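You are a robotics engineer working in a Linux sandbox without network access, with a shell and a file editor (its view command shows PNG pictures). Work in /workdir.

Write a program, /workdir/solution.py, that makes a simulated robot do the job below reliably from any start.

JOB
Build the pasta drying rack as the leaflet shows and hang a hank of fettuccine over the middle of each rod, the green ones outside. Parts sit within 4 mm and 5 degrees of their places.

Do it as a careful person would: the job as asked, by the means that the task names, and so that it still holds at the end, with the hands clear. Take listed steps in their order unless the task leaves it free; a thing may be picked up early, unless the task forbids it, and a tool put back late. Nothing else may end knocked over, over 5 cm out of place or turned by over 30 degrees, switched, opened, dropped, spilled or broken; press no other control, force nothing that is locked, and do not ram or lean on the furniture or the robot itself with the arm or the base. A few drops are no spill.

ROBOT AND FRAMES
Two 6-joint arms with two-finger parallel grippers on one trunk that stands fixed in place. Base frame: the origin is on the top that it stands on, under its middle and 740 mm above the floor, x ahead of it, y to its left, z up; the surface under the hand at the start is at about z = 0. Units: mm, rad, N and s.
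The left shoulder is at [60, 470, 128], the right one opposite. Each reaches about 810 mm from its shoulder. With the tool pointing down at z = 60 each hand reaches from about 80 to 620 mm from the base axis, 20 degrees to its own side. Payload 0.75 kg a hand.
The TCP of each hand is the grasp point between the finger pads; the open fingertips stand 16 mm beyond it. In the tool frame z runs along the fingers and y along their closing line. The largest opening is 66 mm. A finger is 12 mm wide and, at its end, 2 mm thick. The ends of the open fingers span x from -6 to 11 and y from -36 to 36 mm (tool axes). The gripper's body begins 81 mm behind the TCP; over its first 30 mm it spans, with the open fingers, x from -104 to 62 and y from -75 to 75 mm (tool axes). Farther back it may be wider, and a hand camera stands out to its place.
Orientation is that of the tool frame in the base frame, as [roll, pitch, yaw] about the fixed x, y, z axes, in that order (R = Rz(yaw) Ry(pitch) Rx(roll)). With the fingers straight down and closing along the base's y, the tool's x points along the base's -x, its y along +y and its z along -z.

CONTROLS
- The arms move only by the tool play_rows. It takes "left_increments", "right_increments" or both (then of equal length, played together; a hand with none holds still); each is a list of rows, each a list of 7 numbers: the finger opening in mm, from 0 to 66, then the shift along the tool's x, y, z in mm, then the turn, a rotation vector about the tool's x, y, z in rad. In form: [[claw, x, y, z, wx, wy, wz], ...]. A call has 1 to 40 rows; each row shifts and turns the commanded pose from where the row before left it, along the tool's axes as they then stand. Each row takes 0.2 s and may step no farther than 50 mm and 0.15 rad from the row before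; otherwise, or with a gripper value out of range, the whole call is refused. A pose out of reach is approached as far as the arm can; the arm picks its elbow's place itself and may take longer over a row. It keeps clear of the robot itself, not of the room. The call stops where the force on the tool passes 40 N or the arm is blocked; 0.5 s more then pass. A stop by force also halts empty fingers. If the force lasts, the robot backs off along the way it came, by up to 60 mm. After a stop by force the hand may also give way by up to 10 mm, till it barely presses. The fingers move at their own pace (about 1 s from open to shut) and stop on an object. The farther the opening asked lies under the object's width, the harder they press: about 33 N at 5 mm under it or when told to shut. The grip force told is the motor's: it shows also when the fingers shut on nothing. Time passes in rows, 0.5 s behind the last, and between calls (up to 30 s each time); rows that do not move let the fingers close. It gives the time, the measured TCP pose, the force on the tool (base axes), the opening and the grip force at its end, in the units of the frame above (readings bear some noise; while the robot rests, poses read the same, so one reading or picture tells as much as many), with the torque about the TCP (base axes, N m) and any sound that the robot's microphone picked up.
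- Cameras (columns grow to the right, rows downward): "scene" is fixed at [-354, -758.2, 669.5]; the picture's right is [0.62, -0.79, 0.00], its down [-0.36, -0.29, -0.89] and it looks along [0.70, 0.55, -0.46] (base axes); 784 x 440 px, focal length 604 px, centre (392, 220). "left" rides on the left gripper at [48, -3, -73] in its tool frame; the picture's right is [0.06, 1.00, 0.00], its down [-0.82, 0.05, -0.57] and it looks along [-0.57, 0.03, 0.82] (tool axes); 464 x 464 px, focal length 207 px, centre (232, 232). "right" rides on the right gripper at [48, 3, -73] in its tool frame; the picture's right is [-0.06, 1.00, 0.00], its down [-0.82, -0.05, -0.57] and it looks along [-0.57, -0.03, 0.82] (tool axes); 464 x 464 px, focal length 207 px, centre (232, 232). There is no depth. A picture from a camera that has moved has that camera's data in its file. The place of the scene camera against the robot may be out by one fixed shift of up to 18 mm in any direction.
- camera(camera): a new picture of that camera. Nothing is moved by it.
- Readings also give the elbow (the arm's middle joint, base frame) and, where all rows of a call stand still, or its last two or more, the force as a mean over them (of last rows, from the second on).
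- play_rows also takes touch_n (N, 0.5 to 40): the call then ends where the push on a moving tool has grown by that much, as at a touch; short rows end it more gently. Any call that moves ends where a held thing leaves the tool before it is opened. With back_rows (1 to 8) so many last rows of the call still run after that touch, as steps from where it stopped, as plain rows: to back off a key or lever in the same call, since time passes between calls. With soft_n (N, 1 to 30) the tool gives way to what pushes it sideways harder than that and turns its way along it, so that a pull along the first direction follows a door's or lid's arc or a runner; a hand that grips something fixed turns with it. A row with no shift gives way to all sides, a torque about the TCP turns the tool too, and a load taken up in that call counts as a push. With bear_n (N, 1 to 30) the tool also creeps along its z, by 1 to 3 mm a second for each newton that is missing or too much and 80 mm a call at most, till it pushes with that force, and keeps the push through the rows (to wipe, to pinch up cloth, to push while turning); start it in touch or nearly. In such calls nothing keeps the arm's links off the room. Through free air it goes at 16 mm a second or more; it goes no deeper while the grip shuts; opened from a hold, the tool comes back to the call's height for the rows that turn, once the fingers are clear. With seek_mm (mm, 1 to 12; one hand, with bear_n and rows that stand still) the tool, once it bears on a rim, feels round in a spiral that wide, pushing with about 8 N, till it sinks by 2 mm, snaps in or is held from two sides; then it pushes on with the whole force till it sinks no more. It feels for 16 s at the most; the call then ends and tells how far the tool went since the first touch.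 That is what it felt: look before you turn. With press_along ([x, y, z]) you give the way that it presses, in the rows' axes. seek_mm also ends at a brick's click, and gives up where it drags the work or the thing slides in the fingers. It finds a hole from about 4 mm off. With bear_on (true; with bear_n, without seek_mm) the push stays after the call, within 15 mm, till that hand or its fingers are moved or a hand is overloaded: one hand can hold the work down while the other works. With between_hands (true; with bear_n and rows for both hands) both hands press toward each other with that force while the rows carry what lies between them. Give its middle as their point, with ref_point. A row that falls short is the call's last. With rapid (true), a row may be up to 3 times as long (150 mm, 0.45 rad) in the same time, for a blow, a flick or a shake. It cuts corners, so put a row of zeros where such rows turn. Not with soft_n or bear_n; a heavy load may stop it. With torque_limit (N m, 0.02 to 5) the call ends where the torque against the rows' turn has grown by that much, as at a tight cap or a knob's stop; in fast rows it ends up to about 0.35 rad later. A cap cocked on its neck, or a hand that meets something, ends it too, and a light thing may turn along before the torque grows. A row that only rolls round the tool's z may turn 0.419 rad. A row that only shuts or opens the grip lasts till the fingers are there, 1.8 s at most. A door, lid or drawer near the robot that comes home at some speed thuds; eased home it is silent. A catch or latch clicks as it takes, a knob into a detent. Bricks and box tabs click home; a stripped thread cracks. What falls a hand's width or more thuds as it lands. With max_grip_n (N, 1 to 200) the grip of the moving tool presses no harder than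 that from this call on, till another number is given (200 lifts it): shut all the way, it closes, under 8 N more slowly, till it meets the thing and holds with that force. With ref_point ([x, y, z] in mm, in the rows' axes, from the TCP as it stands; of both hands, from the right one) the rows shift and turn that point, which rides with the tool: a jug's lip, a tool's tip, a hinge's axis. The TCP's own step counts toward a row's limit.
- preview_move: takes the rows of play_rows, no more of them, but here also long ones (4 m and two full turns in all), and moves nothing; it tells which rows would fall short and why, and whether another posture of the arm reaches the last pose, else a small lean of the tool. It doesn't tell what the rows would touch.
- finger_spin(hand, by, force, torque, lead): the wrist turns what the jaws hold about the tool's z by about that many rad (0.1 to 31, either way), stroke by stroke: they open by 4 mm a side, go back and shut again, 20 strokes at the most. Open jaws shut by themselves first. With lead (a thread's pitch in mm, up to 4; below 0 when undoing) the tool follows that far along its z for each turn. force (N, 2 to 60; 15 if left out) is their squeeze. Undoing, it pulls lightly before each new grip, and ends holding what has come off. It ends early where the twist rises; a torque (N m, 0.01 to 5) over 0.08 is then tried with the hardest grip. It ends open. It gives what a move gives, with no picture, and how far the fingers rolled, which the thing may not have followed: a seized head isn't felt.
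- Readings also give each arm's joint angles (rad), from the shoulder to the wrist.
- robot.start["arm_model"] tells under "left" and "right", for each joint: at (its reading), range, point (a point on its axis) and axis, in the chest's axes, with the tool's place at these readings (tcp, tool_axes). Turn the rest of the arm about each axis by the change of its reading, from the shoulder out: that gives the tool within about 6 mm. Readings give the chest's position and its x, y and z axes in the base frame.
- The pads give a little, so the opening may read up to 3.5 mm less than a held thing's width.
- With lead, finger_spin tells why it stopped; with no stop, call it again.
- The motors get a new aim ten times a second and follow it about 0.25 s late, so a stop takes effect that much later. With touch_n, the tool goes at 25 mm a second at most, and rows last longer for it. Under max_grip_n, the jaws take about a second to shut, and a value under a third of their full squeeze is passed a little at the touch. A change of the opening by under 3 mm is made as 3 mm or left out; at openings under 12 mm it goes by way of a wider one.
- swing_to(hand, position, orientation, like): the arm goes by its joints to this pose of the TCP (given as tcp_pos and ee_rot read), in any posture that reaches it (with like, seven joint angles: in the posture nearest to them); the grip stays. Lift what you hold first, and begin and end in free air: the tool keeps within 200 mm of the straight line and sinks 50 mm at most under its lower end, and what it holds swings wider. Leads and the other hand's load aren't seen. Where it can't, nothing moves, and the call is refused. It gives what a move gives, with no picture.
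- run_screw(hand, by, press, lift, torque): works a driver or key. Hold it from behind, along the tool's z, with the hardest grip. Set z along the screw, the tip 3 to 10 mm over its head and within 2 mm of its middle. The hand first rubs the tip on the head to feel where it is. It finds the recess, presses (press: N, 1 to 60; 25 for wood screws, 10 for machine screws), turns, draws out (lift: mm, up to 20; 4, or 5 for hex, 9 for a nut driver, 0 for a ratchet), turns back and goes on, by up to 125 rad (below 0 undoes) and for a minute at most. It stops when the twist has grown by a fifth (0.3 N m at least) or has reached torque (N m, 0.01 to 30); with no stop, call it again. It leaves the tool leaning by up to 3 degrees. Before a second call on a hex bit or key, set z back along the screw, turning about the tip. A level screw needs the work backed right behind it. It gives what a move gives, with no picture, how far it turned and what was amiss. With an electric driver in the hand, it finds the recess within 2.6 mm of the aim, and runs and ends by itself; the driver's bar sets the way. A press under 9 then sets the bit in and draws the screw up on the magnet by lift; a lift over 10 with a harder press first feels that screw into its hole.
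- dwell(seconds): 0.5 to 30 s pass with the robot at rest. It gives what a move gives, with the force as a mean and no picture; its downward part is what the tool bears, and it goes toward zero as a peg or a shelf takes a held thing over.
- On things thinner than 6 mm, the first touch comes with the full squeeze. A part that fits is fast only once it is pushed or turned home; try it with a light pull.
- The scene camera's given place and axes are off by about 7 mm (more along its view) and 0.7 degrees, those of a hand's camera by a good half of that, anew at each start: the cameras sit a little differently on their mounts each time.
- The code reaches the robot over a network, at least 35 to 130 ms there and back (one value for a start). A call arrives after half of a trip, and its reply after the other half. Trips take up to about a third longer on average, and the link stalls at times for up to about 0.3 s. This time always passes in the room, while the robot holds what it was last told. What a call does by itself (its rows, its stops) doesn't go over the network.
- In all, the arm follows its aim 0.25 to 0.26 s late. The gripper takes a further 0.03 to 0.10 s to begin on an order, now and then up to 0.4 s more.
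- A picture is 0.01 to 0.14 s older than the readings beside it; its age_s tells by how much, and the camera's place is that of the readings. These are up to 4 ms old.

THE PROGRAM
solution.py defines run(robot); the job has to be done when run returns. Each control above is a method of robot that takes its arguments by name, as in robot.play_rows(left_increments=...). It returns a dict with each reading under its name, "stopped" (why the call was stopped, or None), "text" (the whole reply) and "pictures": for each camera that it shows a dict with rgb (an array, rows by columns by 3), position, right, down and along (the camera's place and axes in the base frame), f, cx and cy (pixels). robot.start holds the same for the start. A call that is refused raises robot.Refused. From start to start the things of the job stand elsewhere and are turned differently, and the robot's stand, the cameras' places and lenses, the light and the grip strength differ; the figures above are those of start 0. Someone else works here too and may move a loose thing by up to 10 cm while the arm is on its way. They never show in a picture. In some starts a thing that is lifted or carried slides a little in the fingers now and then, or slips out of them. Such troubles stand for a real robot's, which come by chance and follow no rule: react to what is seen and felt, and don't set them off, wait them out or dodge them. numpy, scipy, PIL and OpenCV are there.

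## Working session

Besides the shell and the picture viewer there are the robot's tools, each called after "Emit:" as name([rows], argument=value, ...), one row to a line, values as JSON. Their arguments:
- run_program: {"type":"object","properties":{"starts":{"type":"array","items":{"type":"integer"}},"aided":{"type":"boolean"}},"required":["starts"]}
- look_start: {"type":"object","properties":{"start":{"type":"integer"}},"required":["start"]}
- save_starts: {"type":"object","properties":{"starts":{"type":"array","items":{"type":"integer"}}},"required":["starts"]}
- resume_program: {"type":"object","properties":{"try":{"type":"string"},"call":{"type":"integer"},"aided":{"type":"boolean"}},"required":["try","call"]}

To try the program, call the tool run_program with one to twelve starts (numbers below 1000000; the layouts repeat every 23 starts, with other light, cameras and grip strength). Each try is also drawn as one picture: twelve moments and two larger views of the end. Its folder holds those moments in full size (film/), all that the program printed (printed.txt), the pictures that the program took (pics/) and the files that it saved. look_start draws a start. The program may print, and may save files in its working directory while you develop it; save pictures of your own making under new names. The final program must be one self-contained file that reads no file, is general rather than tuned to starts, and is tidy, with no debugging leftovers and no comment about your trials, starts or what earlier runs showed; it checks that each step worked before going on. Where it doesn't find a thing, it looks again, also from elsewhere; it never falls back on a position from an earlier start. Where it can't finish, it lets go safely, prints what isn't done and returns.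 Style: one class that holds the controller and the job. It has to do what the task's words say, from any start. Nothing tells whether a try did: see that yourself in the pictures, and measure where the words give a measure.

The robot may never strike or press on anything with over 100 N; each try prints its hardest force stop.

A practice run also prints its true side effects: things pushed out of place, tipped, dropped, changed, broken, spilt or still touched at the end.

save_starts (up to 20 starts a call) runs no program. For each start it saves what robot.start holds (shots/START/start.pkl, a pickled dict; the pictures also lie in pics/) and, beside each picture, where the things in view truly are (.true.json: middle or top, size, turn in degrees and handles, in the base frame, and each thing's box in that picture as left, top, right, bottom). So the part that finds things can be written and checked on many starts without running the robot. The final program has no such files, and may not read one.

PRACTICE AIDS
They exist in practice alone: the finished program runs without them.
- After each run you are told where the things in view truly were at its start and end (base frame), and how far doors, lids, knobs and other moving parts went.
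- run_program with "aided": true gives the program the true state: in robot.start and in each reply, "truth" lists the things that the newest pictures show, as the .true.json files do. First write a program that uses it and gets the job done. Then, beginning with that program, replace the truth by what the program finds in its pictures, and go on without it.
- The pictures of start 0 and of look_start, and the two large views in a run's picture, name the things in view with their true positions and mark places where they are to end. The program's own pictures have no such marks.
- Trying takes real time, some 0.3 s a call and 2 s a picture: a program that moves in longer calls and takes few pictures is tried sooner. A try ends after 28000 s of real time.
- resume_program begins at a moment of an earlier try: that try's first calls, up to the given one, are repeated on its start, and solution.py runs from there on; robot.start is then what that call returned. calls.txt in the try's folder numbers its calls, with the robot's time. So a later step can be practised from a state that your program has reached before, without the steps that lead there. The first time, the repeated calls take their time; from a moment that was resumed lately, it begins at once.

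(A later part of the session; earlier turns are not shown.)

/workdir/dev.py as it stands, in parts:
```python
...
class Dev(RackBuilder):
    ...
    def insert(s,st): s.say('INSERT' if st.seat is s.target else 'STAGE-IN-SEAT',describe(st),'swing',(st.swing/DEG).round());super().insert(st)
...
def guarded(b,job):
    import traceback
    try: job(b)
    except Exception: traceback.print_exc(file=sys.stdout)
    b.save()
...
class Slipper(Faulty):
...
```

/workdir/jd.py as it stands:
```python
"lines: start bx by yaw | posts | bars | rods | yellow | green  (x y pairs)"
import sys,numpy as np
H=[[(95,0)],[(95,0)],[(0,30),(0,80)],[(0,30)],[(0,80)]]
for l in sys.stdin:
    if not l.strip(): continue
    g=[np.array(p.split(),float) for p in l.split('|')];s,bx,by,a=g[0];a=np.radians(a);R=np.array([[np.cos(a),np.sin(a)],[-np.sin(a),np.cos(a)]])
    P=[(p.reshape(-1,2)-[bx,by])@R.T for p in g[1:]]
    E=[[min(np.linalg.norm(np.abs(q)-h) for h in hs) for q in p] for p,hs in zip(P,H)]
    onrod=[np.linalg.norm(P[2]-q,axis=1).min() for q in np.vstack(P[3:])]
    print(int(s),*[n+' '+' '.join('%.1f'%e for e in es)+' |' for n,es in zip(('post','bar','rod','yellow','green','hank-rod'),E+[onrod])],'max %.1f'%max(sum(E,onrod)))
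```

Emit:
run_program(starts=[414,118,424,425,426,427,428,429,430,431,432,433])

```text
start 414: the program ran to its end; ended at 720 s after 472 calls; force stops 0; side effects: none; picture: runs/049_start414/film.png
truly, at the start (base frame, mm): drying rack base middle [363.0, -72.0, 12.0], turned 164.0 degrees; rack post middle [425.0, 217.0, 101.0], turned -91.0 degrees; notched arm middle [333.0, -289.0, 17.0], turned -95.0 degrees; rack post middle [424.0, 122.0, 101.0], turned -91.0 degrees; notched arm middle [327.0, -349.0, 17.0], turned -95.0 degrees; drying rod middle [238.0, 199.0, 22.0], turned -91.0 degrees; spinach fettuccine hank middle [229.0, -428.0, 59.0], turned -95.0 degrees; drying rod middle [281.0, 198.0, 22.0], turned -91.0 degrees; egg fettuccine hank middle [289.0, -434.0, 59.0], turned -95.0 degrees; drying rod middle [324.0, 198.0, 22.0], turned -91.0 degrees; egg fettuccine hank middle [408.0, -445.0, 59.0], turned -95.0 degrees; drying rod middle [367.0, 197.0, 22.0], turned -91.0 degrees; spinach fettuccine hank middle [349.0, -439.0, 59.0], turned -95.0 degrees; pasta tray middle [324.0, -377.0, 12.0], turned -95.0 degrees; rod tray middle [333.0, 198.0, 11.0], turned -91.0 degrees; leaflet middle [616.0, -462.0, 133.0], turned -89.0 degrees
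truly, at the end (base frame, mm): drying rack base middle [364.0, -72.0, 12.0], turned 164.0 degrees; rack post middle [273.0, -46.0, 101.0], turned -107.0 degrees; notched arm middle [273.0, -46.0, 182.0], turned -17.0 degrees; rack post middle [455.0, -98.0, 101.0], turned 164.0 degrees; notched arm middle [455.0, -98.0, 182.0], turned -16.0 degrees; drying rod middle [386.0, 5.0, 189.0], turned -16.0 degrees; spinach fettuccine hank middle [386.0, 5.0, 143.0], turned -16.0 degrees; drying rod middle [342.0, -149.0, 189.0], turned 164.0 degrees; egg fettuccine hank middle [372.0, -44.0, 143.0], turned 164.0 degrees; drying rod middle [356.0, -101.0, 189.0], turned 164.0 degrees; egg fettuccine hank middle [357.0, -102.0, 143.0], turned -16.0 degrees; drying rod middle [372.0, -43.0, 189.0], turned 164.0 degrees; spinach fettuccine hank middle [342.0, -149.0, 143.0], turned 164.0 degrees; pasta tray middle [324.0, -377.0, 12.0], turned -95.0 degrees; rod tray middle [332.0, 198.0, 11.0], turned -91.0 degrees; leaflet middle [616.0, -462.0, 133.0], turned -89.0 degrees
292 adjust rod
The rack is built and the pasta hangs on it.

start 118: the program ran to its end; ended at 745 s after 455 calls; force stops 0; side effects: none; picture: runs/049_start118/film.png
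truly, at the start (base frame, mm): drying rack base middle [290.0, -84.0, 12.0], turned 155.0 degrees; rack post middle [417.0, 215.0, 101.0], turned -90.0 degrees; notched arm middle [326.0, -297.0, 17.0], turned -92.0 degrees; rack post middle [417.0, 120.0, 101.0], turned -90.0 degrees; notched arm middle [324.0, -357.0, 17.0], turned -92.0 degrees; drying rod middle [230.0, 195.0, 22.0], turned -90.0 degrees; spinach fettuccine hank middle [231.0, -442.0, 59.0], turned -93.0 degrees; drying rod middle [273.0, 195.0, 22.0], turned -90.0 degrees; egg fettuccine hank middle [291.0, -444.0, 59.0], turned -92.0 degrees; drying rod middle [316.0, 195.0, 22.0], turned -90.0 degrees; egg fettuccine hank middle [411.0, -448.0, 59.0], turned -92.0 degrees; drying rod middle [359.0, 195.0, 22.0], turned -90.0 degrees; spinach fettuccine hank middle [351.0, -446.0, 59.0], turned -92.0 degrees; rod tray middle [325.0, 195.0, 11.0], turned -90.0 degrees; pasta tray middle [323.0, -385.0, 12.0], turned -92.0 degrees; leaflet middle [610.0, -430.0, 133.0], turned -90.0 degrees
truly, at the end (base frame, mm): drying rack base middle [291.0, -83.0, 12.0], turned 156.0 degrees; rack post middle [205.0, -44.0, 101.0], turned -115.0 degrees; notched arm middle [377.0, -122.0, 182.0], turned -24.0 degrees; rack post middle [377.0, -122.0, 101.0], turned 156.0 degrees; notched arm middle [205.0, -44.0, 182.0], turned 155.0 degrees; drying rod middle [304.0, -56.0, 189.0], turned -24.0 degrees; spinach fettuccine hank middle [325.0, -11.0, 143.0], turned -24.0 degrees; drying rod middle [280.0, -112.0, 189.0], turned -24.0 degrees; egg fettuccine hank middle [303.0, -56.0, 143.0], turned 156.0 degrees; drying rod middle [325.0, -12.0, 189.0], turned 156.0 degrees; egg fettuccine hank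 middle [280.0, -112.0, 143.0], turned -24.0 degrees; drying rod middle [259.0, -157.0, 189.0], turned -24.0 degrees; spinach fettuccine hank middle [259.0, -157.0, 143.0], turned 156.0 degrees; pasta tray middle [323.0, -385.0, 12.0], turned -92.0 degrees; leaflet middle [610.0, -430.0, 133.0], turned -90.0 degrees; rod tray middle [324.0, 195.0, 11.0], turned -90.0 degrees
265 adjust rod
405 setdown green hank
The rack is built and the pasta hangs on it.

start 424: the program ran to its end; ended at 701 s after 442 calls; force stops 0; side effects: none; picture: runs/049_start424/film.png
truly, at the start (base frame, mm): drying rack base middle [298.0, -57.0, 12.0], turned -1.0 degrees; rack post middle [417.0, 265.0, 101.0], turned -90.0 degrees; notched arm middle [324.0, -251.0, 17.0], turned -92.0 degrees; rack post middle [417.0, 170.0, 101.0], turned -90.0 degrees; notched arm middle [322.0, -311.0, 17.0], turned -92.0 degrees; drying rod middle [230.0, 245.0, 22.0], turned -90.0 degrees; spinach fettuccine hank middle [229.0, -396.0, 59.0], turned -92.0 degrees; drying rod middle [273.0, 245.0, 22.0], turned -90.0 degrees; egg fettuccine hank middle [289.0, -398.0, 59.0], turned -92.0 degrees; drying rod middle [316.0, 245.0, 22.0], turned -90.0 degrees; egg fettuccine hank middle [409.0, -402.0, 59.0], turned -92.0 degrees; drying rod middle [359.0, 245.0, 22.0], turned -90.0 degrees; spinach fettuccine hank middle [349.0, -400.0, 59.0], turned -92.0 degrees; pasta tray middle [321.0, -339.0, 12.0], turned -92.0 degrees; rod tray middle [325.0, 245.0, 11.0], turned -90.0 degrees; leaflet middle [610.0, -380.0, 133.0], turned -90.0 degrees
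truly, at the end (base frame, mm): drying rack base middle [298.0, -57.0, 12.0], turned -1.0 degrees; rack post middle [393.0, -59.0, 101.0], turned -91.0 degrees; notched arm middle [204.0, -55.0, 182.0], turned 179.0 degrees; rack post middle [204.0, -55.0, 101.0], turned 179.0 degrees; notched arm middle [393.0, -59.0, 182.0], turned -1.0 degrees; drying rod middle [301.0, -26.0, 189.0], turned 179.0 degrees; spinach fettuccine hank middle [300.0, 23.0, 143.0], turned -1.0 degrees; drying rod middle [299.0, -87.0, 189.0], turned -1.0 degrees; egg fettuccine hank middle [299.0, -87.0, 143.0], turned 179.0 degrees; drying rod middle [301.0, 23.0, 189.0], turned 179.0 degrees; egg fettuccine hank middle [299.0, -26.0, 143.0], turned -1.0 degrees; drying rod middle [298.0, -136.0, 189.0], turned 179.0 degrees; spinach fettuccine hank middle [296.0, -136.0, 143.0], turned 179.0 degrees; pasta tray middle [321.0, -339.0, 12.0], turned -92.0 degrees; rod tray middle [325.0, 245.0, 11.0], turned -90.0 degrees; leaflet middle [610.0, -380.0, 133.0], turned -90.0 degrees
270 adjust rod
The rack is built and the pasta hangs on it.

start 425: the program ran to its end; ended at 687 s after 436 calls; force stops 0; side effects: none; picture: runs/049_start425/film.png
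truly, at the start (base frame, mm): drying rack base middle [276.0, -26.0, 12.0], turned -26.0 degrees; rack post middle [417.0, 265.0, 101.0], turned -90.0 degrees; notched arm middle [331.0, -220.0, 17.0], turned -92.0 degrees; rack post middle [417.0, 170.0, 101.0], turned -90.0 degrees; notched arm middle [329.0, -280.0, 17.0], turned -92.0 degrees; drying rod middle [230.0, 245.0, 22.0], turned -90.0 degrees; spinach fettuccine hank middle [236.0, -365.0, 59.0], turned -92.0 degrees; drying rod middle [273.0, 245.0, 22.0], turned -90.0 degrees; egg fettuccine hank middle [292.0, -328.0, 59.0], turned -169.0 degrees; drying rod middle [316.0, 245.0, 22.0], turned -90.0 degrees; egg fettuccine hank middle [416.0, -371.0, 59.0], turned -92.0 degrees; drying rod middle [359.0, 245.0, 22.0], turned -90.0 degrees; spinach fettuccine hank middle [356.0, -369.0, 59.0], turned -92.0 degrees; pasta tray middle [328.0, -308.0, 12.0], turned -92.0 degrees; rod tray middle [325.0, 245.0, 11.0], turned -90.0 degrees; leaflet middle [610.0, -383.0, 133.0], turned -90.0 degrees
truly, at the end (base frame, mm): drying rack base middle [276.0, -26.0, 12.0], turned -26.0 degrees; rack post middle [191.0, 16.0, 101.0], turned -117.0 degrees; notched arm middle [361.0, -68.0, 182.0], turned 154.0 degrees; rack post middle [361.0, -68.0, 101.0], turned -116.0 degrees; notched arm middle [191.0, 16.0, 182.0], turned 153.0 degrees; drying rod middle [290.0, 1.0, 189.0], turned -26.0 degrees; spinach fettuccine hank middle [241.0, -97.0, 143.0], turned 154.0 degrees; drying rod middle [263.0, -53.0, 189.0], turned -26.0 degrees; egg fettuccine hank middle [290.0, 1.0, 143.0], turned -26.0 degrees; drying rod middle [312.0, 45.0, 189.0], turned 154.0 degrees; egg fettuccine hank middle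 [262.0, -52.0, 143.0], turned -26.0 degrees; drying rod middle [241.0, -97.0, 189.0], turned 154.0 degrees; spinach fettuccine hank middle [311.0, 46.0, 143.0], turned -26.0 degrees; pasta tray middle [328.0, -308.0, 12.0], turned -92.0 degrees; rod tray middle [323.0, 245.0, 11.0], turned -90.0 degrees; leaflet middle [610.0, -383.0, 133.0], turned -90.0 degrees
33 find yellow hank
265 adjust rod
The rack is built and the pasta hangs on it.

start 426: the program ran to its end; ended at 654 s after 424 calls; force stops 0; side effects: none; picture: runs/049_start426/film.png
truly, at the start (base frame, mm): drying rack base middle [249.0, -47.0, 12.0], turned 20.0 degrees; rack post middle [417.0, 265.0, 101.0], turned -90.0 degrees; notched arm middle [332.0, -231.0, 17.0], turned -95.0 degrees; rack post middle [417.0, 170.0, 101.0], turned -90.0 degrees; notched arm middle [327.0, -291.0, 17.0], turned -95.0 degrees; drying rod middle [230.0, 245.0, 22.0], turned -90.0 degrees; spinach fettuccine hank middle [230.0, -371.0, 59.0], turned -95.0 degrees; drying rod middle [273.0, 245.0, 22.0], turned -90.0 degrees; egg fettuccine hank middle [289.0, -376.0, 59.0], turned -95.0 degrees; drying rod middle [316.0, 245.0, 22.0], turned -90.0 degrees; egg fettuccine hank middle [409.0, -387.0, 59.0], turned -95.0 degrees; drying rod middle [359.0, 245.0, 22.0], turned -90.0 degrees; spinach fettuccine hank middle [349.0, -381.0, 59.0], turned -95.0 degrees; rod tray middle [325.0, 245.0, 11.0], turned -90.0 degrees; pasta tray middle [324.0, -319.0, 12.0], turned -95.0 degrees; leaflet middle [613.0, -282.0, 133.0], turned -92.0 degrees
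truly, at the end (base frame, mm): drying rack base middle [248.0, -46.0, 12.0], turned 19.0 degrees; rack post middle [158.0, -77.0, 101.0], turned -161.0 degrees; notched arm middle [158.0, -77.0, 182.0], turned -161.0 degrees; rack post middle [338.0, -14.0, 101.0], turned -71.0 degrees; notched arm middle [338.0, -14.0, 182.0], turned 19.0 degrees; drying rod middle [239.0, -17.0, 189.0], turned 19.0 degrees; spinach fettuccine hank middle [222.0, 30.0, 143.0], turned 19.0 degrees; drying rod middle [259.0, -74.0, 189.0], turned -161.0 degrees; egg fettuccine hank middle [259.0, -74.0, 143.0], turned -161.0 degrees; drying rod middle [221.0, 30.0, 189.0], turned -161.0 degrees; egg fettuccine hank middle [240.0, -16.0, 143.0], turned 19.0 degrees; drying rod middle [275.0, -121.0, 189.0], turned 19.0 degrees; spinach fettuccine hank middle [274.0, -121.0, 143.0], turned 19.0 degrees; pasta tray middle [324.0, -319.0, 12.0], turned -95.0 degrees; rod tray middle [325.0, 245.0, 11.0], turned -90.0 degrees; leaflet middle [613.0, -282.0, 133.0], turned -92.0 degrees
The rack is built and the pasta hangs on it.

start 427: the program ran to its end; ended at 718 s after 437 calls; force stops 0; side effects: none; picture: runs/049_start427/film.png
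truly, at the start (base frame, mm): drying rack base middle [367.0, -35.0, 12.0], turned -16.0 degrees; rack post middle [415.0, 278.0, 101.0], turned -85.0 degrees; notched arm middle [325.0, -247.0, 17.0], turned -90.0 degrees; rack post middle [423.0, 183.0, 101.0], turned -85.0 degrees; notched arm middle [325.0, -307.0, 17.0], turned -90.0 degrees; drying rod middle [230.0, 242.0, 22.0], turned -85.0 degrees; spinach fettuccine hank middle [235.0, -395.0, 59.0], turned -90.0 degrees; drying rod middle [273.0, 245.0, 22.0], turned -85.0 degrees; egg fettuccine hank middle [295.0, -395.0, 59.0], turned -90.0 degrees; drying rod middle [316.0, 249.0, 22.0], turned -85.0 degrees; egg fettuccine hank middle [493.0, -396.0, 39.0], turned -90.0 degrees; drying rod middle [359.0, 253.0, 22.0], turned -85.0 degrees; spinach fettuccine hank middle [355.0, -395.0, 59.0], turned -90.0 degrees; rod tray middle [325.0, 250.0, 11.0], turned -85.0 degrees; pasta tray middle [325.0, -335.0, 12.0], turned -90.0 degrees; leaflet middle [610.0, -380.0, 133.0], turned -90.0 degrees
truly, at the end (base frame, mm): drying rack base middle [367.0, -35.0, 12.0], turned -16.0 degrees; rack post middle [459.0, -61.0, 101.0], turned -16.0 degrees; notched arm middle [276.0, -8.0, 182.0], turned 164.0 degrees; rack post middle [276.0, -8.0, 101.0], turned -106.0 degrees; notched arm middle [459.0, -61.0, 182.0], turned 164.0 degrees; drying rod middle [358.0, -63.0, 189.0], turned 164.0 degrees; spinach fettuccine hank middle [346.0, -111.0, 143.0], turned -16.0 degrees; drying rod middle [375.0, -5.0, 189.0], turned 164.0 degrees; egg fettuccine hank middle [359.0, -63.0, 143.0], turned -16.0 degrees; drying rod middle [390.0, 43.0, 189.0], turned 164.0 degrees; egg fettuccine hank middle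 [375.0, -5.0, 143.0], turned -16.0 degrees; drying rod middle [346.0, -111.0, 189.0], turned 164.0 degrees; spinach fettuccine hank middle [389.0, 43.0, 143.0], turned -16.0 degrees; pasta tray middle [325.0, -335.0, 12.0], turned -90.0 degrees; rod tray middle [326.0, 250.0, 11.0], turned -85.0 degrees; leaflet middle [611.0, -380.0, 133.0], turned -90.0 degrees
35 find yellow hank
279 setdown yellow hank
The rack is built and the pasta hangs on it.

start 428: the program ran to its end; ended at 661 s after 435 calls; force stops 0; side effects: none; picture: runs/049_start428/film.png
truly, at the start (base frame, mm): drying rack base middle [281.0, -49.0, 12.0], turned 95.0 degrees; rack post middle [417.0, 265.0, 101.0], turned -90.0 degrees; notched arm middle [325.0, -247.0, 17.0], turned -90.0 degrees; rack post middle [417.0, 170.0, 101.0], turned -90.0 degrees; notched arm middle [325.0, -307.0, 17.0], turned -90.0 degrees; drying rod middle [230.0, 245.0, 22.0], turned -90.0 degrees; spinach fettuccine hank middle [235.0, -395.0, 59.0], turned -90.0 degrees; drying rod middle [273.0, 245.0, 22.0], turned -90.0 degrees; egg fettuccine hank middle [295.0, -395.0, 59.0], turned -90.0 degrees; drying rod middle [316.0, 245.0, 22.0], turned -90.0 degrees; egg fettuccine hank middle [415.0, -395.0, 59.0], turned -90.0 degrees; drying rod middle [359.0, 245.0, 22.0], turned -90.0 degrees; spinach fettuccine hank middle [355.0, -395.0, 59.0], turned -90.0 degrees; pasta tray middle [325.0, -335.0, 12.0], turned -90.0 degrees; rod tray middle [325.0, 245.0, 11.0], turned -90.0 degrees; leaflet middle [613.0, -373.0, 133.0], turned -91.0 degrees
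truly, at the end (base frame, mm): drying rack base middle [281.0, -48.0, 12.0], turned 95.0 degrees; rack post middle [290.0, -143.0, 101.0], turned -85.0 degrees; notched arm middle [290.0, -143.0, 182.0], turned -85.0 degrees; rack post middle [272.0, 46.0, 101.0], turned -85.0 degrees; notched arm middle [272.0, 47.0, 182.0], turned 95.0 degrees; drying rod middle [361.0, -42.0, 189.0], turned 95.0 degrees; spinach fettuccine hank middle [361.0, -43.0, 143.0], turned 95.0 degrees; drying rod middle [202.0, -57.0, 189.0], turned 95.0 degrees; egg fettuccine hank middle [311.0, -47.0, 143.0], turned -85.0 degrees; drying rod middle [311.0, -47.0, 189.0], turned 95.0 degrees; egg fettuccine hank middle [251.0, -51.0, 143.0], turned -84.0 degrees; drying rod middle [251.0, -52.0, 189.0], turned 95.0 degrees; spinach fettuccine hank middle [202.0, -56.0, 143.0], turned -85.0 degrees; pasta tray middle [325.0, -335.0, 12.0], turned -90.0 degrees; rod tray middle [325.0, 245.0, 11.0], turned -90.0 degrees; leaflet middle [613.0, -373.0, 133.0], turned -91.0 degrees
370 adjust green hank
The rack is built and the pasta hangs on it.

start 429: the program ran to its end; ended at 716 s after 462 calls; force stops 0; side effects: none; picture: runs/049_start429/film.png
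truly, at the start (base frame, mm): drying rack base middle [253.0, -43.0, 12.0], turned -96.0 degrees; rack post middle [422.0, 266.0, 101.0], turned -91.0 degrees; notched arm middle [326.0, -237.0, 17.0], turned -90.0 degrees; rack post middle [421.0, 171.0, 101.0], turned -91.0 degrees; notched arm middle [326.0, -297.0, 17.0], turned -90.0 degrees; drying rod middle [235.0, 249.0, 22.0], turned -91.0 degrees; spinach fettuccine hank middle [236.0, -385.0, 59.0], turned -90.0 degrees; drying rod middle [278.0, 248.0, 22.0], turned -91.0 degrees; egg fettuccine hank middle [296.0, -385.0, 59.0], turned -90.0 degrees; drying rod middle [321.0, 248.0, 22.0], turned -91.0 degrees; egg fettuccine hank middle [416.0, -385.0, 59.0], turned -90.0 degrees; drying rod middle [364.0, 247.0, 22.0], turned -91.0 degrees; spinach fettuccine hank middle [356.0, -385.0, 59.0], turned -90.0 degrees; rod tray middle [330.0, 248.0, 11.0], turned -91.0 degrees; pasta tray middle [326.0, -325.0, 12.0], turned -90.0 degrees; leaflet middle [614.0, -429.0, 133.0], turned -88.0 degrees
truly, at the end (base frame, mm): drying rack base middle [253.0, -43.0, 12.0], turned -96.0 degrees; rack post middle [242.0, -137.0, 101.0], turned -97.0 degrees; notched arm middle [242.0, -137.0, 182.0], turned 84.0 degrees; rack post middle [264.0, 51.0, 101.0], turned -96.0 degrees; notched arm middle [264.0, 51.0, 182.0], turned 84.0 degrees; drying rod middle [174.0, -36.0, 189.0], turned -96.0 degrees; spinach fettuccine hank middle [333.0, -52.0, 143.0], turned 83.0 degrees; drying rod middle [283.0, -47.0, 189.0], turned 83.0 degrees; egg fettuccine hank middle [283.0, -48.0, 143.0], turned 83.0 degrees; drying rod middle [333.0, -50.0, 189.0], turned -97.0 degrees; egg fettuccine hank middle [223.0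, -40.0, 143.0], turned 83.0 degrees; drying rod middle [223.0, -41.0, 189.0], turned 83.0 degrees; spinach fettuccine hank middle [174.0, -35.0, 143.0], turned -96.0 degrees; pasta tray middle [326.0, -325.0, 12.0], turned -90.0 degrees; rod tray middle [328.0, 248.0, 11.0], turned -91.0 degrees; leaflet middle [614.0, -429.0, 133.0], turned -88.0 degrees
373 adjust green hank
432 adjust green hank
The rack is built and the pasta hangs on it.

start 430: the program ran to its end; ended at 702 s after 449 calls; force stops 0; side effects: none; picture: runs/049_start430/film.png
truly, at the start (base frame, mm): drying rack base middle [394.0, -52.0, 12.0], turned -75.0 degrees; rack post middle [417.0, 265.0, 101.0], turned -90.0 degrees; notched arm middle [327.0, -251.0, 17.0], turned -91.0 degrees; rack post middle [417.0, 170.0, 101.0], turned -90.0 degrees; notched arm middle [326.0, -311.0, 17.0], turned -91.0 degrees; drying rod middle [230.0, 245.0, 22.0], turned -90.0 degrees; spinach fettuccine hank middle [235.0, -398.0, 59.0], turned -91.0 degrees; drying rod middle [273.0, 245.0, 22.0], turned -90.0 degrees; egg fettuccine hank middle [295.0, -398.0, 59.0], turned -91.0 degrees; drying rod middle [316.0, 245.0, 22.0], turned -90.0 degrees; egg fettuccine hank middle [415.0, -400.0, 59.0], turned -91.0 degrees; drying rod middle [359.0, 245.0, 22.0], turned -90.0 degrees; spinach fettuccine hank middle [355.0, -399.0, 59.0], turned -91.0 degrees; pasta tray middle [326.0, -339.0, 12.0], turned -91.0 degrees; leaflet middle [614.0, -384.0, 133.0], turned -90.0 degrees; rod tray middle [325.0, 245.0, 11.0], turned -90.0 degrees
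truly, at the end (base frame, mm): drying rack base middle [394.0, -52.0, 12.0], turned -75.0 degrees; rack post middle [369.0, 41.0, 101.0], turned -75.0 degrees; notched arm middle [369.0, 41.0, 182.0], turned 105.0 degrees; rack post middle [418.0, -143.0, 101.0], turned -75.0 degrees; notched arm middle [418.0, -143.0, 182.0], turned 105.0 degrees; drying rod middle [316.0, -71.0, 189.0], turned 105.0 degrees; spinach fettuccine hank middle [316.0, -73.0, 143.0], turned 105.0 degrees; drying rod middle [472.0, -31.0, 189.0], turned -75.0 degrees; egg fettuccine hank middle [422.0, -43.0, 143.0], turned -75.0 degrees; drying rod middle [422.0, -43.0, 189.0], turned 105.0 degrees; egg fettuccine hank middle [365.0, -59.0, 143.0], turned -75.0 degrees; drying rod middle [365.0, -58.0, 189.0], turned 105.0 degrees; spinach fettuccine hank middle [472.0, -31.0, 143.0], turned -75.0 degrees; pasta tray middle [326.0, -339.0, 12.0], turned -91.0 degrees; rod tray middle [326.0, 245.0, 11.0], turned -90.0 degrees; leaflet middle [614.0, -384.0, 133.0], turned -90.0 degrees
382 adjust green hank
The rack is built and the pasta hangs on it.

start 431: the program ran to its end; ended at 635 s after 423 calls; force stops 0; side effects: none; picture: runs/049_start431/film.png
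truly, at the start (base frame, mm): drying rack base middle [350.0, -48.0, 12.0], turned 125.0 degrees; rack post middle [417.0, 265.0, 101.0], turned -90.0 degrees; notched arm middle [323.0, -250.0, 17.0], turned -91.0 degrees; rack post middle [417.0, 170.0, 101.0], turned -90.0 degrees; notched arm middle [322.0, -310.0, 17.0], turned -91.0 degrees; drying rod middle [230.0, 245.0, 22.0], turned -90.0 degrees; spinach fettuccine hank middle [231.0, -397.0, 59.0], turned -91.0 degrees; drying rod middle [273.0, 245.0, 22.0], turned -90.0 degrees; egg fettuccine hank middle [291.0, -397.0, 59.0], turned -91.0 degrees; drying rod middle [316.0, 245.0, 22.0], turned -90.0 degrees; egg fettuccine hank middle [411.0, -399.0, 59.0], turned -91.0 degrees; drying rod middle [359.0, 245.0, 22.0], turned -90.0 degrees; spinach fettuccine hank middle [351.0, -398.0, 59.0], turned -91.0 degrees; pasta tray middle [322.0, -338.0, 12.0], turned -91.0 degrees; rod tray middle [325.0, 245.0, 11.0], turned -90.0 degrees; leaflet middle [610.0, -391.0, 133.0], turned -91.0 degrees
truly, at the end (base frame, mm): drying rack base middle [349.0, -47.0, 12.0], turned 125.0 degrees; rack post middle [294.0, 30.0, 101.0], turned -145.0 degrees; notched arm middle [404.0, -125.0, 182.0], turned 125.0 degrees; rack post middle [404.0, -125.0, 101.0], turned -55.0 degrees; notched arm middle [294.0, 30.0, 182.0], turned 125.0 degrees; drying rod middle [283.0, -92.0, 189.0], turned -55.0 degrees; spinach fettuccine hank middle [284.0, -93.0, 143.0], turned 125.0 degrees; drying rod middle [415.0, -1.0, 189.0], turned -55.0 degrees; egg fettuccine hank middle [374.0, -30.0, 143.0], turned -55.0 degrees; drying rod middle [374.0, -30.0, 189.0], turned 125.0 degrees; egg fettuccine hank middle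 [325.0, -65.0, 143.0], turned -55.0 degrees; drying rod middle [325.0, -65.0, 189.0], turned 125.0 degrees; spinach fettuccine hank middle [415.0, -2.0, 143.0], turned -55.0 degrees; pasta tray middle [322.0, -338.0, 12.0], turned -91.0 degrees; rod tray middle [325.0, 245.0, 11.0], turned -90.0 degrees; leaflet middle [610.0, -391.0, 133.0], turned -91.0 degrees
The rack is built and the pasta hangs on it.

start 432: the program ran to its end; ended at 722 s after 463 calls; force stops 0; side effects: none; picture: runs/049_start432/film.png
truly, at the start (base frame, mm): drying rack base middle [333.0, -105.0, 12.0], turned 138.0 degrees; rack post middle [417.0, 215.0, 101.0], turned -90.0 degrees; notched arm middle [323.0, -316.0, 17.0], turned -92.0 degrees; rack post middle [417.0, 120.0, 101.0], turned -90.0 degrees; notched arm middle [320.0, -376.0, 17.0], turned -92.0 degrees; drying rod middle [230.0, 195.0, 22.0], turned -90.0 degrees; spinach fettuccine hank middle [227.0, -460.0, 59.0], turned -92.0 degrees; drying rod middle [273.0, 195.0, 22.0], turned -90.0 degrees; egg fettuccine hank middle [287.0, -463.0, 59.0], turned -92.0 degrees; drying rod middle [316.0, 195.0, 22.0], turned -90.0 degrees; egg fettuccine hank middle [407.0, -467.0, 59.0], turned -92.0 degrees; drying rod middle [359.0, 195.0, 22.0], turned -90.0 degrees; spinach fettuccine hank middle [347.0, -465.0, 59.0], turned -92.0 degrees; pasta tray middle [319.0, -404.0, 12.0], turned -92.0 degrees; leaflet middle [617.0, -414.0, 133.0], turned -90.0 degrees; rod tray middle [325.0, 195.0, 11.0], turned -90.0 degrees
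truly, at the end (base frame, mm): drying rack base middle [333.0, -106.0, 12.0], turned 138.0 degrees; notched arm middle [403.0, -171.0, 182.0], turned -42.0 degrees; rack post middle [403.0, -171.0, 101.0], turned 138.0 degrees; notched arm middle [262.0, -43.0, 182.0], turned 137.0 degrees; drying rod middle [313.0, -129.0, 189.0], turned -42.0 degrees; spinach fettuccine hank middle [278.0, -166.0, 143.0], turned -42.0 degrees; drying rod middle [387.0, -48.0, 189.0], turned -42.0 degrees; egg fettuccine hank middle [352.0, -84.0, 143.0], turned -42.0 degrees; drying rod middle [352.0, -84.0, 189.0], turned 138.0 degrees; egg fettuccine hank middle [313.0, -129.0, 143.0], turned -42.0 degrees; drying rod middle [279.0, -166.0, 189.0], turned -42.0 degrees; spinach fettuccine hank middle [386.0, -47.0, 143.0], turned -42.0 degrees; pasta tray middle [319.0, -404.0, 12.0], turned -92.0 degrees; rod tray middle [325.0, 195.0, 11.0], turned -90.0 degrees; leaflet middle [617.0, -414.0, 133.0], turned -90.0 degrees
293 adjust rod
The rack is built and the pasta hangs on it.

start 433: the program ran to its end; ended at 810 s after 538 calls; force stops 0; side effects: none; picture: runs/049_start433/film.png
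truly, at the start (base frame, mm): drying rack base middle [370.0, -98.0, 12.0], turned -98.0 degrees; rack post middle [417.0, 215.0, 101.0], turned -90.0 degrees; notched arm middle [325.0, -290.0, 17.0], turned -92.0 degrees; rack post middle [417.0, 120.0, 101.0], turned -90.0 degrees; notched arm middle [323.0, -350.0, 17.0], turned -92.0 degrees; drying rod middle [230.0, 195.0, 22.0], turned -90.0 degrees; spinach fettuccine hank middle [228.0, -434.0, 59.0], turned -92.0 degrees; drying rod middle [273.0, 195.0, 22.0], turned -90.0 degrees; egg fettuccine hank middle [289.0, -437.0, 59.0], turned -92.0 degrees; drying rod middle [316.0, 195.0, 22.0], turned -90.0 degrees; egg fettuccine hank middle [409.0, -442.0, 59.0], turned -92.0 degrees; drying rod middle [359.0, 195.0, 22.0], turned -90.0 degrees; spinach fettuccine hank middle [349.0, -439.0, 59.0], turned -92.0 degrees; rod tray middle [325.0, 195.0, 11.0], turned -90.0 degrees; pasta tray middle [322.0, -378.0, 12.0], turned -92.0 degrees; leaflet middle [615.0, -453.0, 133.0], turned -88.0 degrees
truly, at the end (base frame, mm): drying rack base middle [371.0, -97.0, 12.0], turned -98.0 degrees; rack post middle [384.0, -4.0, 101.0], turned -98.0 degrees; notched arm middle [358.0, -190.0, 182.0], turned -98.0 degrees; rack post middle [358.0, -190.0, 101.0], turned -98.0 degrees; notched arm middle [384.0, -4.0, 182.0], turned 82.0 degrees; drying rod middle [292.0, -86.0, 189.0], turned 82.0 degrees; spinach fettuccine hank middle [450.0, -107.0, 143.0], turned 82.0 degrees; drying rod middle [400.0, -103.0, 189.0], turned 82.0 degrees; egg fettuccine hank middle [342.0, -92.0, 143.0], turned 82.0 degrees; drying rod middle [342.0, -93.0, 189.0], turned -98.0 degrees; egg fettuccine hank middle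 [401.0, -102.0, 143.0], turned -98.0 degrees; drying rod middle [450.0, -106.0, 189.0], turned 82.0 degrees; spinach fettuccine hank middle [292.0, -87.0, 143.0], turned -98.0 degrees; pasta tray middle [322.0, -378.0, 12.0], turned -92.0 degrees; rod tray middle [326.0, 195.0, 11.0], turned -90.0 degrees; leaflet middle [615.0, -453.0, 133.0], turned -88.0 degrees
245 adjust rod
309 adjust rod
335 adjust rod
364 adjust rod
The rack is built and the pasta hangs on it.
```

```bash
cd /workdir && python3 jd.py <<'E' | awk '{print $1, $NF}' | tr '\n' ';'
414 364 -72 164|273 -46 455 -98|273 -46 455 -98|386 5 342 -149 356 -101 372 -43|372 -44 357 -102|386 5 342 -149
118 291 -83 156|205 -44 377 -122|377 -122 205 -44|304 -56 280 -112 325 -12 259 -157|303 -56 280 -112|325 -11 259 -157
424 298 -57 -1|393 -59 204 -55|204 -55 393 -59|301 -26 299 -87 301 23 298 -136|299 -87 299 -26|300 23 296 -136
425 276 -26 -26|191 16 361 -68|361 -68 191 16|290 1 263 -53 312 45 241 -97|290 1 262 -52|241 -97 311 46
426 248 -46 19|158 -77 338 -14|158 -77 338 -14|239 -17 259 -74 221 30 275 -121|259 -74 240 -16|222 30 274 -121
427 367 -35 -16|459 -61 276 -8|276 -8 459 -61|358 -63 375 -5 390 43 346 -111|359 -63 375 -5|346 -111 389 43
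428 281 -48 95|290 -143 272 46|290 -143 272 47|361 -42 202 -57 311 -47 251 -52|311 -47 251 -51|361 -43 202 -56
429 253 -43 -96|242 -137 264 51|242 -137 264 51|174 -36 283 -47 333 -50 223 -41|283 -48 223 -40|333 -52 174 -35
430 394 -52 -75|369 41 418 -143|369 41 418 -143|316 -71 472 -31 422 -43 365 -58|422 -43 365 -59|316 -73 472 -31
431 349 -47 125|294 30 404 -125|404 -125 294 30|283 -92 415 -1 374 -30 325 -65|374 -30 325 -65|284 -93 415 -2
432 333 -106 138|403 -171|403 -171 262 -43|313 -129 387 -48 352 -84 279 -166|352 -84 313 -129|278 -166 386 -47
433 371 -97 -98|384 -4 358 -190|358 -190 384 -4|292 -86 400 -103 342 -93 450 -106|342 -92 401 -102|292 -87 450 -107
E
echo; grep -n -E "ADJUST|INSPECT|END" runs/049_start433/log.txt | sed -n 7,24p | cut -c1-250; grep -n -B6 -A3 "FIND" runs/047_start414/log.txt | cut -c1-200; grep SURVEY runs/047_start414/log.txt runs/049_start414/log.txt
```

```text
414 1.7;118 2.5;424 2.7;425 1.4;426 2.4;427 1.5;428 2.1;429 2.0;430 2.0;431 1.4;432 1.6;433 2.1;
156:190 END [ 0.3 -0.1  0.6 -0.   0.1 -0.4] (454,-105,190 y-98 t0)
175:214 END [-2.1 -0.3 -1.1 -0.1 -0.5 -0.1] (295,-80,188 y-98 t1)
195:240 END [-1.9  1.8 -1.7 -0.1 -0.3 -0. ] (406,-95,188 y-98 t0)
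198:245 ADJUST [-4.6  1.3 -0.7 -0.9 -0.2 -0. ]
215:268 END [-2.4  0.1  1.4 -0.1 -0.2  0.1] (404,-97,190 y-97 t0)
216:268 INSPECT [-2.4  0.1  1.4 -0.1 -0.2  0.1]
246:304 END [ 3.1 -0.2  1.2  0.1 -0.4  0.2] (344,-93,190 y-97 t1)
249:309 ADJUST [ 4.8  0.3  0.7 -1.1  0.4  0.5]
265:330 END [ 1.  -0.2 -0.2  0.  -0.1 -0.1] (344,-91,189 y-98 t0)
266:330 INSPECT [ 1.  -0.2 -0.2  0.  -0.1 -0.1]
269:335 ADJUST [-2.3 -0.8  0.1  0.6  0.  -0.2]
287:359 END [ 0.7 -0.1  1.2 -0.1 -0.1  0.1] (295,-83,190 y-97 t0)
288:359 INSPECT [ 0.7 -0.1  1.2 -0.1 -0.1  0.1] [ 1.9 -0.1  0.9  0.1 -0.3 -0. ] [ 5.9  0.4  0.7 -0.2 -0.2  0.2] [-0.2  1.  -0.  -0.1 -1.7  1. ]
291:364 ADJUST [ 4.6  0.4  0.5 -0.2 -0.1  0. ]
307:385 END [ 1.  -0.2 -0.1 -0.   0.2 -0. ] (403,-97,189 y-97 t0)
308:385 INSPECT [-0.9 -0.2  0.6 -0.   0.2 -0.1] [-0.1  0.   0.5 -0.1  0.1 -0.2] [ 1.  -0.2 -0.1 -0.   0.2 -0. ] [-0.4 -0.2  0.3  0.3  0.2  0.1]
311:390 INSPECT [-0.4 -0.1  0.4 -0.2  0.   0. ] [ 0.  -0.   0.4  0.1 -0.  -0.1] [ 1.1 -0.3  0.2  0.1 -0.1 -0. ] [-1.6 -0.2  0.4 -0.2 -0.2 -0.1]
339:424 END [-0.4  0.6 -0.5  0.7 -0.3 -0.4] (345,-89,143 y-98 t1)
110-126   at [-0.1  5.   4.4] miss [-0.1  5.   6.9] F [ 0. -2.  3.]
111-127   look l ba88/61 pa100/29 ba84/50 ba79/35 po*90/138
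112-128   look r ba96/57 ro74/26 ro73/28 ro79/27 ro71/26 po*98/111
113-131   look l ba99/66 pa100/19 ba87/42 ba78/27 po92/103
114-132   look r ba96/57 ro71/26 ro74/26 ro75/27 ro80/26 po98/116
115-132 END [-0.3 -0.6 -0.3  0.1 -0.  -0.1] (265,-45,102 y164 t0)
116:132 FIND rod (343,195,24 y-85 t9)
117-135   look l ba92/65 ro91/73 ro90/55 ro71/66 ro88/72 po91/41
118-137   look l ro99/77 ro71/66 ro67/65 ro78/66 po92/28
119-139   look l ba92/56 ro95/76 ro92/54 ro90/74 ro80/69
runs/047_start414/log.txt:48 SURVEY ro(322,197,11 y-89 t0) ro(224,195,24 y-89 t0) ro(268,194,21 y-89 t1) ro(310,196,26 y-89 t1) ro(351,191,24 y-92 t7) po(412,219,103 y-91 t1) po(414,123,103 y-89 t1) pa(322,-373,12 y-94 t0) ba(328,-286,17 y-94 t0) ba(324,-346,17 y-94 t0) gr(227,-427,60 y-94 t0) gr(346,-436,59 y-94 t1) ye(287,-431,59 y-95 t0) ye(407,-441,55 y-96 t0) le(598,-454,133 y-88 t30) ba(355,-68,12 y165 t0)
runs/049_start414/log.txt:38 SURVEY ro(328,200,11 y-90 t0) ro(232,200,23 y-90 t0) ro(275,199,21 y-90 t1) ro(319,199,22 y-90 t1) ro(362,199,22 y-90 t1) po(420,219,101 y-91 t0) po(419,125,101 y-90 t0) pa(325,-376,12 y-95 t0) ba(332,-288,17 y-95 t0) ba(327,-348,17 y-95 t0) gr(230,-428,59 y-95 t0) gr(350,-442,53 y-98 t1) ye(290,-433,59 y-95 t1) ye(409,-443,59 y-95 t0) le(600,-459,133 y-89 t30) ba(361,-70,12 y-16 t0)
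```

```bash
cd /workdir && for f in $(grep -l -E "left the (tool|left|right)" runs/0[2-4]*/printed.txt); do d=$(dirname $f); if ! grep -q FAULT $f; then echo "$d: $(grep -m2 -E 'Trouble.*(left the (tool|left|right))' $f | cut -c1-90 | tr '\n' '|') $(grep -E 'find ' $f | head -3 | tr '\n' ' ') $(tail -2 $f | grep -E 'rack is built|Not done' | cut -c1-50)"; fi; done 2>/dev/null | cut -c1-260; ls -d runs/0[2-4]*/ | wc -l
```

```text
runs/026_start37: 139 Trouble: the right arm was stopped: stopped in row 5 (right hand): the held thing left| 143 find bar  The rack is built and the pasta hangs on it.
runs/028_start100: Trouble: the right arm was stopped: stopped in row 7 (right hand): the held thing left the|  The rack is built and the pasta hangs on it.
runs/028_start107: Trouble: the right arm was stopped: stopped in row 7 (right hand): the held thing left the|  The rack is built and the pasta hangs on it.
runs/028_start110: Trouble: the right arm was stopped: stopped in row 7 (right hand): the held thing left the|  The rack is built and the pasta hangs on it.
runs/029_start112: 377 Trouble: the right arm was stopped: stopped in row 7 (right hand): the held thing left| 126 find bar 381 find green hank  The rack is built and the pasta hangs on it.
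runs/032_start130: 121 Trouble: the right arm was stopped: stopped in row 8 (right hand): the held thing left| 125 find bar  The rack is built and the pasta hangs on it.
runs/032_start132: 305 Trouble: the right arm was stopped: stopped in row 8 (right hand): the held thing left| 309 find yellow hank  The rack is built and the pasta hangs on it.
runs/033_start156: 114 Trouble: the right arm was stopped: stopped in row 6 (right hand): the held thing left| 118 find bar  The rack is built and the pasta hangs on it.
runs/037_start241: 148 Trouble: the right arm was stopped: stopped in row 5 (right hand): the held thing left| 33 find yellow hank 152 find bar  The rack is built and the pasta hangs on it.
runs/038_start236: 164 Trouble: the right arm was stopped: stopped in row 9 (right hand): the held thing left| 35 find yellow hank 143 find bar 168 find bar  The rack is built and the pasta hangs on it.
runs/039_start305: Trouble: the right arm was stopped: stopped in row 6 (right hand): the held thing left the|  The rack is built and the pasta hangs on it.
runs/040_start315: Trouble: the post has left the right hand|  The rack is built and the pasta hangs on it.
runs/040_start322: Trouble: the right arm was stopped: stopped in row 7 (right hand): the held thing left the|  The rack is built and the pasta hangs on it.
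runs/047_start423: 118 Trouble: the right arm was stopped: stopped in row 8 (right hand): the held thing left| 35 find bar 122 find bar  The rack is built and the pasta hangs on it.
220
```

```bash
cd /workdir && : > counter && cat > solution.py <<'E'
import sys;sys.path.insert(0,'/workdir')
from dev import *
Y_,G_='yellow hank','green hank'
Slipper.plans=[[('lift','post'),('in',Y_),('in',G_)],[('in',Y_),('lift','bar')],[('lift','post'),('in',G_)],[('hover','rod'),('in',Y_)]]
def run(robot): guarded(Slipper(robot),full)
E
sed -n 150,165p dev.py
```

```text
            a=rng.choice([-1,1])*rng.uniform(65,180 if kind=='bar' else 100)*DEG*(kind!='rod')
            at=(T[:3,3]+rng.normal(size=3)*50 if f[0]=='tumble' else s.base.pose[:3,3]+rng.normal(size=3)*90)*[1,1,0]+Z*rng.uniform(40,110 if f[0]=='tumble' else 260)
            U=pose(rot_z(rng.normal())@T[:3,:3]@(rot_y(a) if kind=='bar' else rot_x(a)),at)
            q=solve(hand.shoulder,U@inverse(hand.load.pose))
            if q is not None and at[0]>200 and gap(q)>12 and s.travel(hand,q): break
        s.say('TUMBLE',round(a/DEG),ypr(U));s.fault(f[0],hand)
    def pick(s,st): super().pick(st);s.tumble(st.hand);s.fault('lift',st.hand)
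    def bring(s,place): super().bring(place);s.fault('over',place.hand)
    def hover(s,place,*a): super().hover(place,*a);s.fault('hover',place.hand)
    def ease_home(s,place,*a): s.fault('in',place.hand);return super().ease_home(place,*a)
    def inspect(s,h,seats):
        if len(seats)>4:
            for i,seat in enumerate(s.steps[2]):
                if ('adjust',i) in s.todo: s.todo.remove(('adjust',i));s.adjust(seat);return True
        return super().inspect(h,seats)
class Slipper(Faulty):
```

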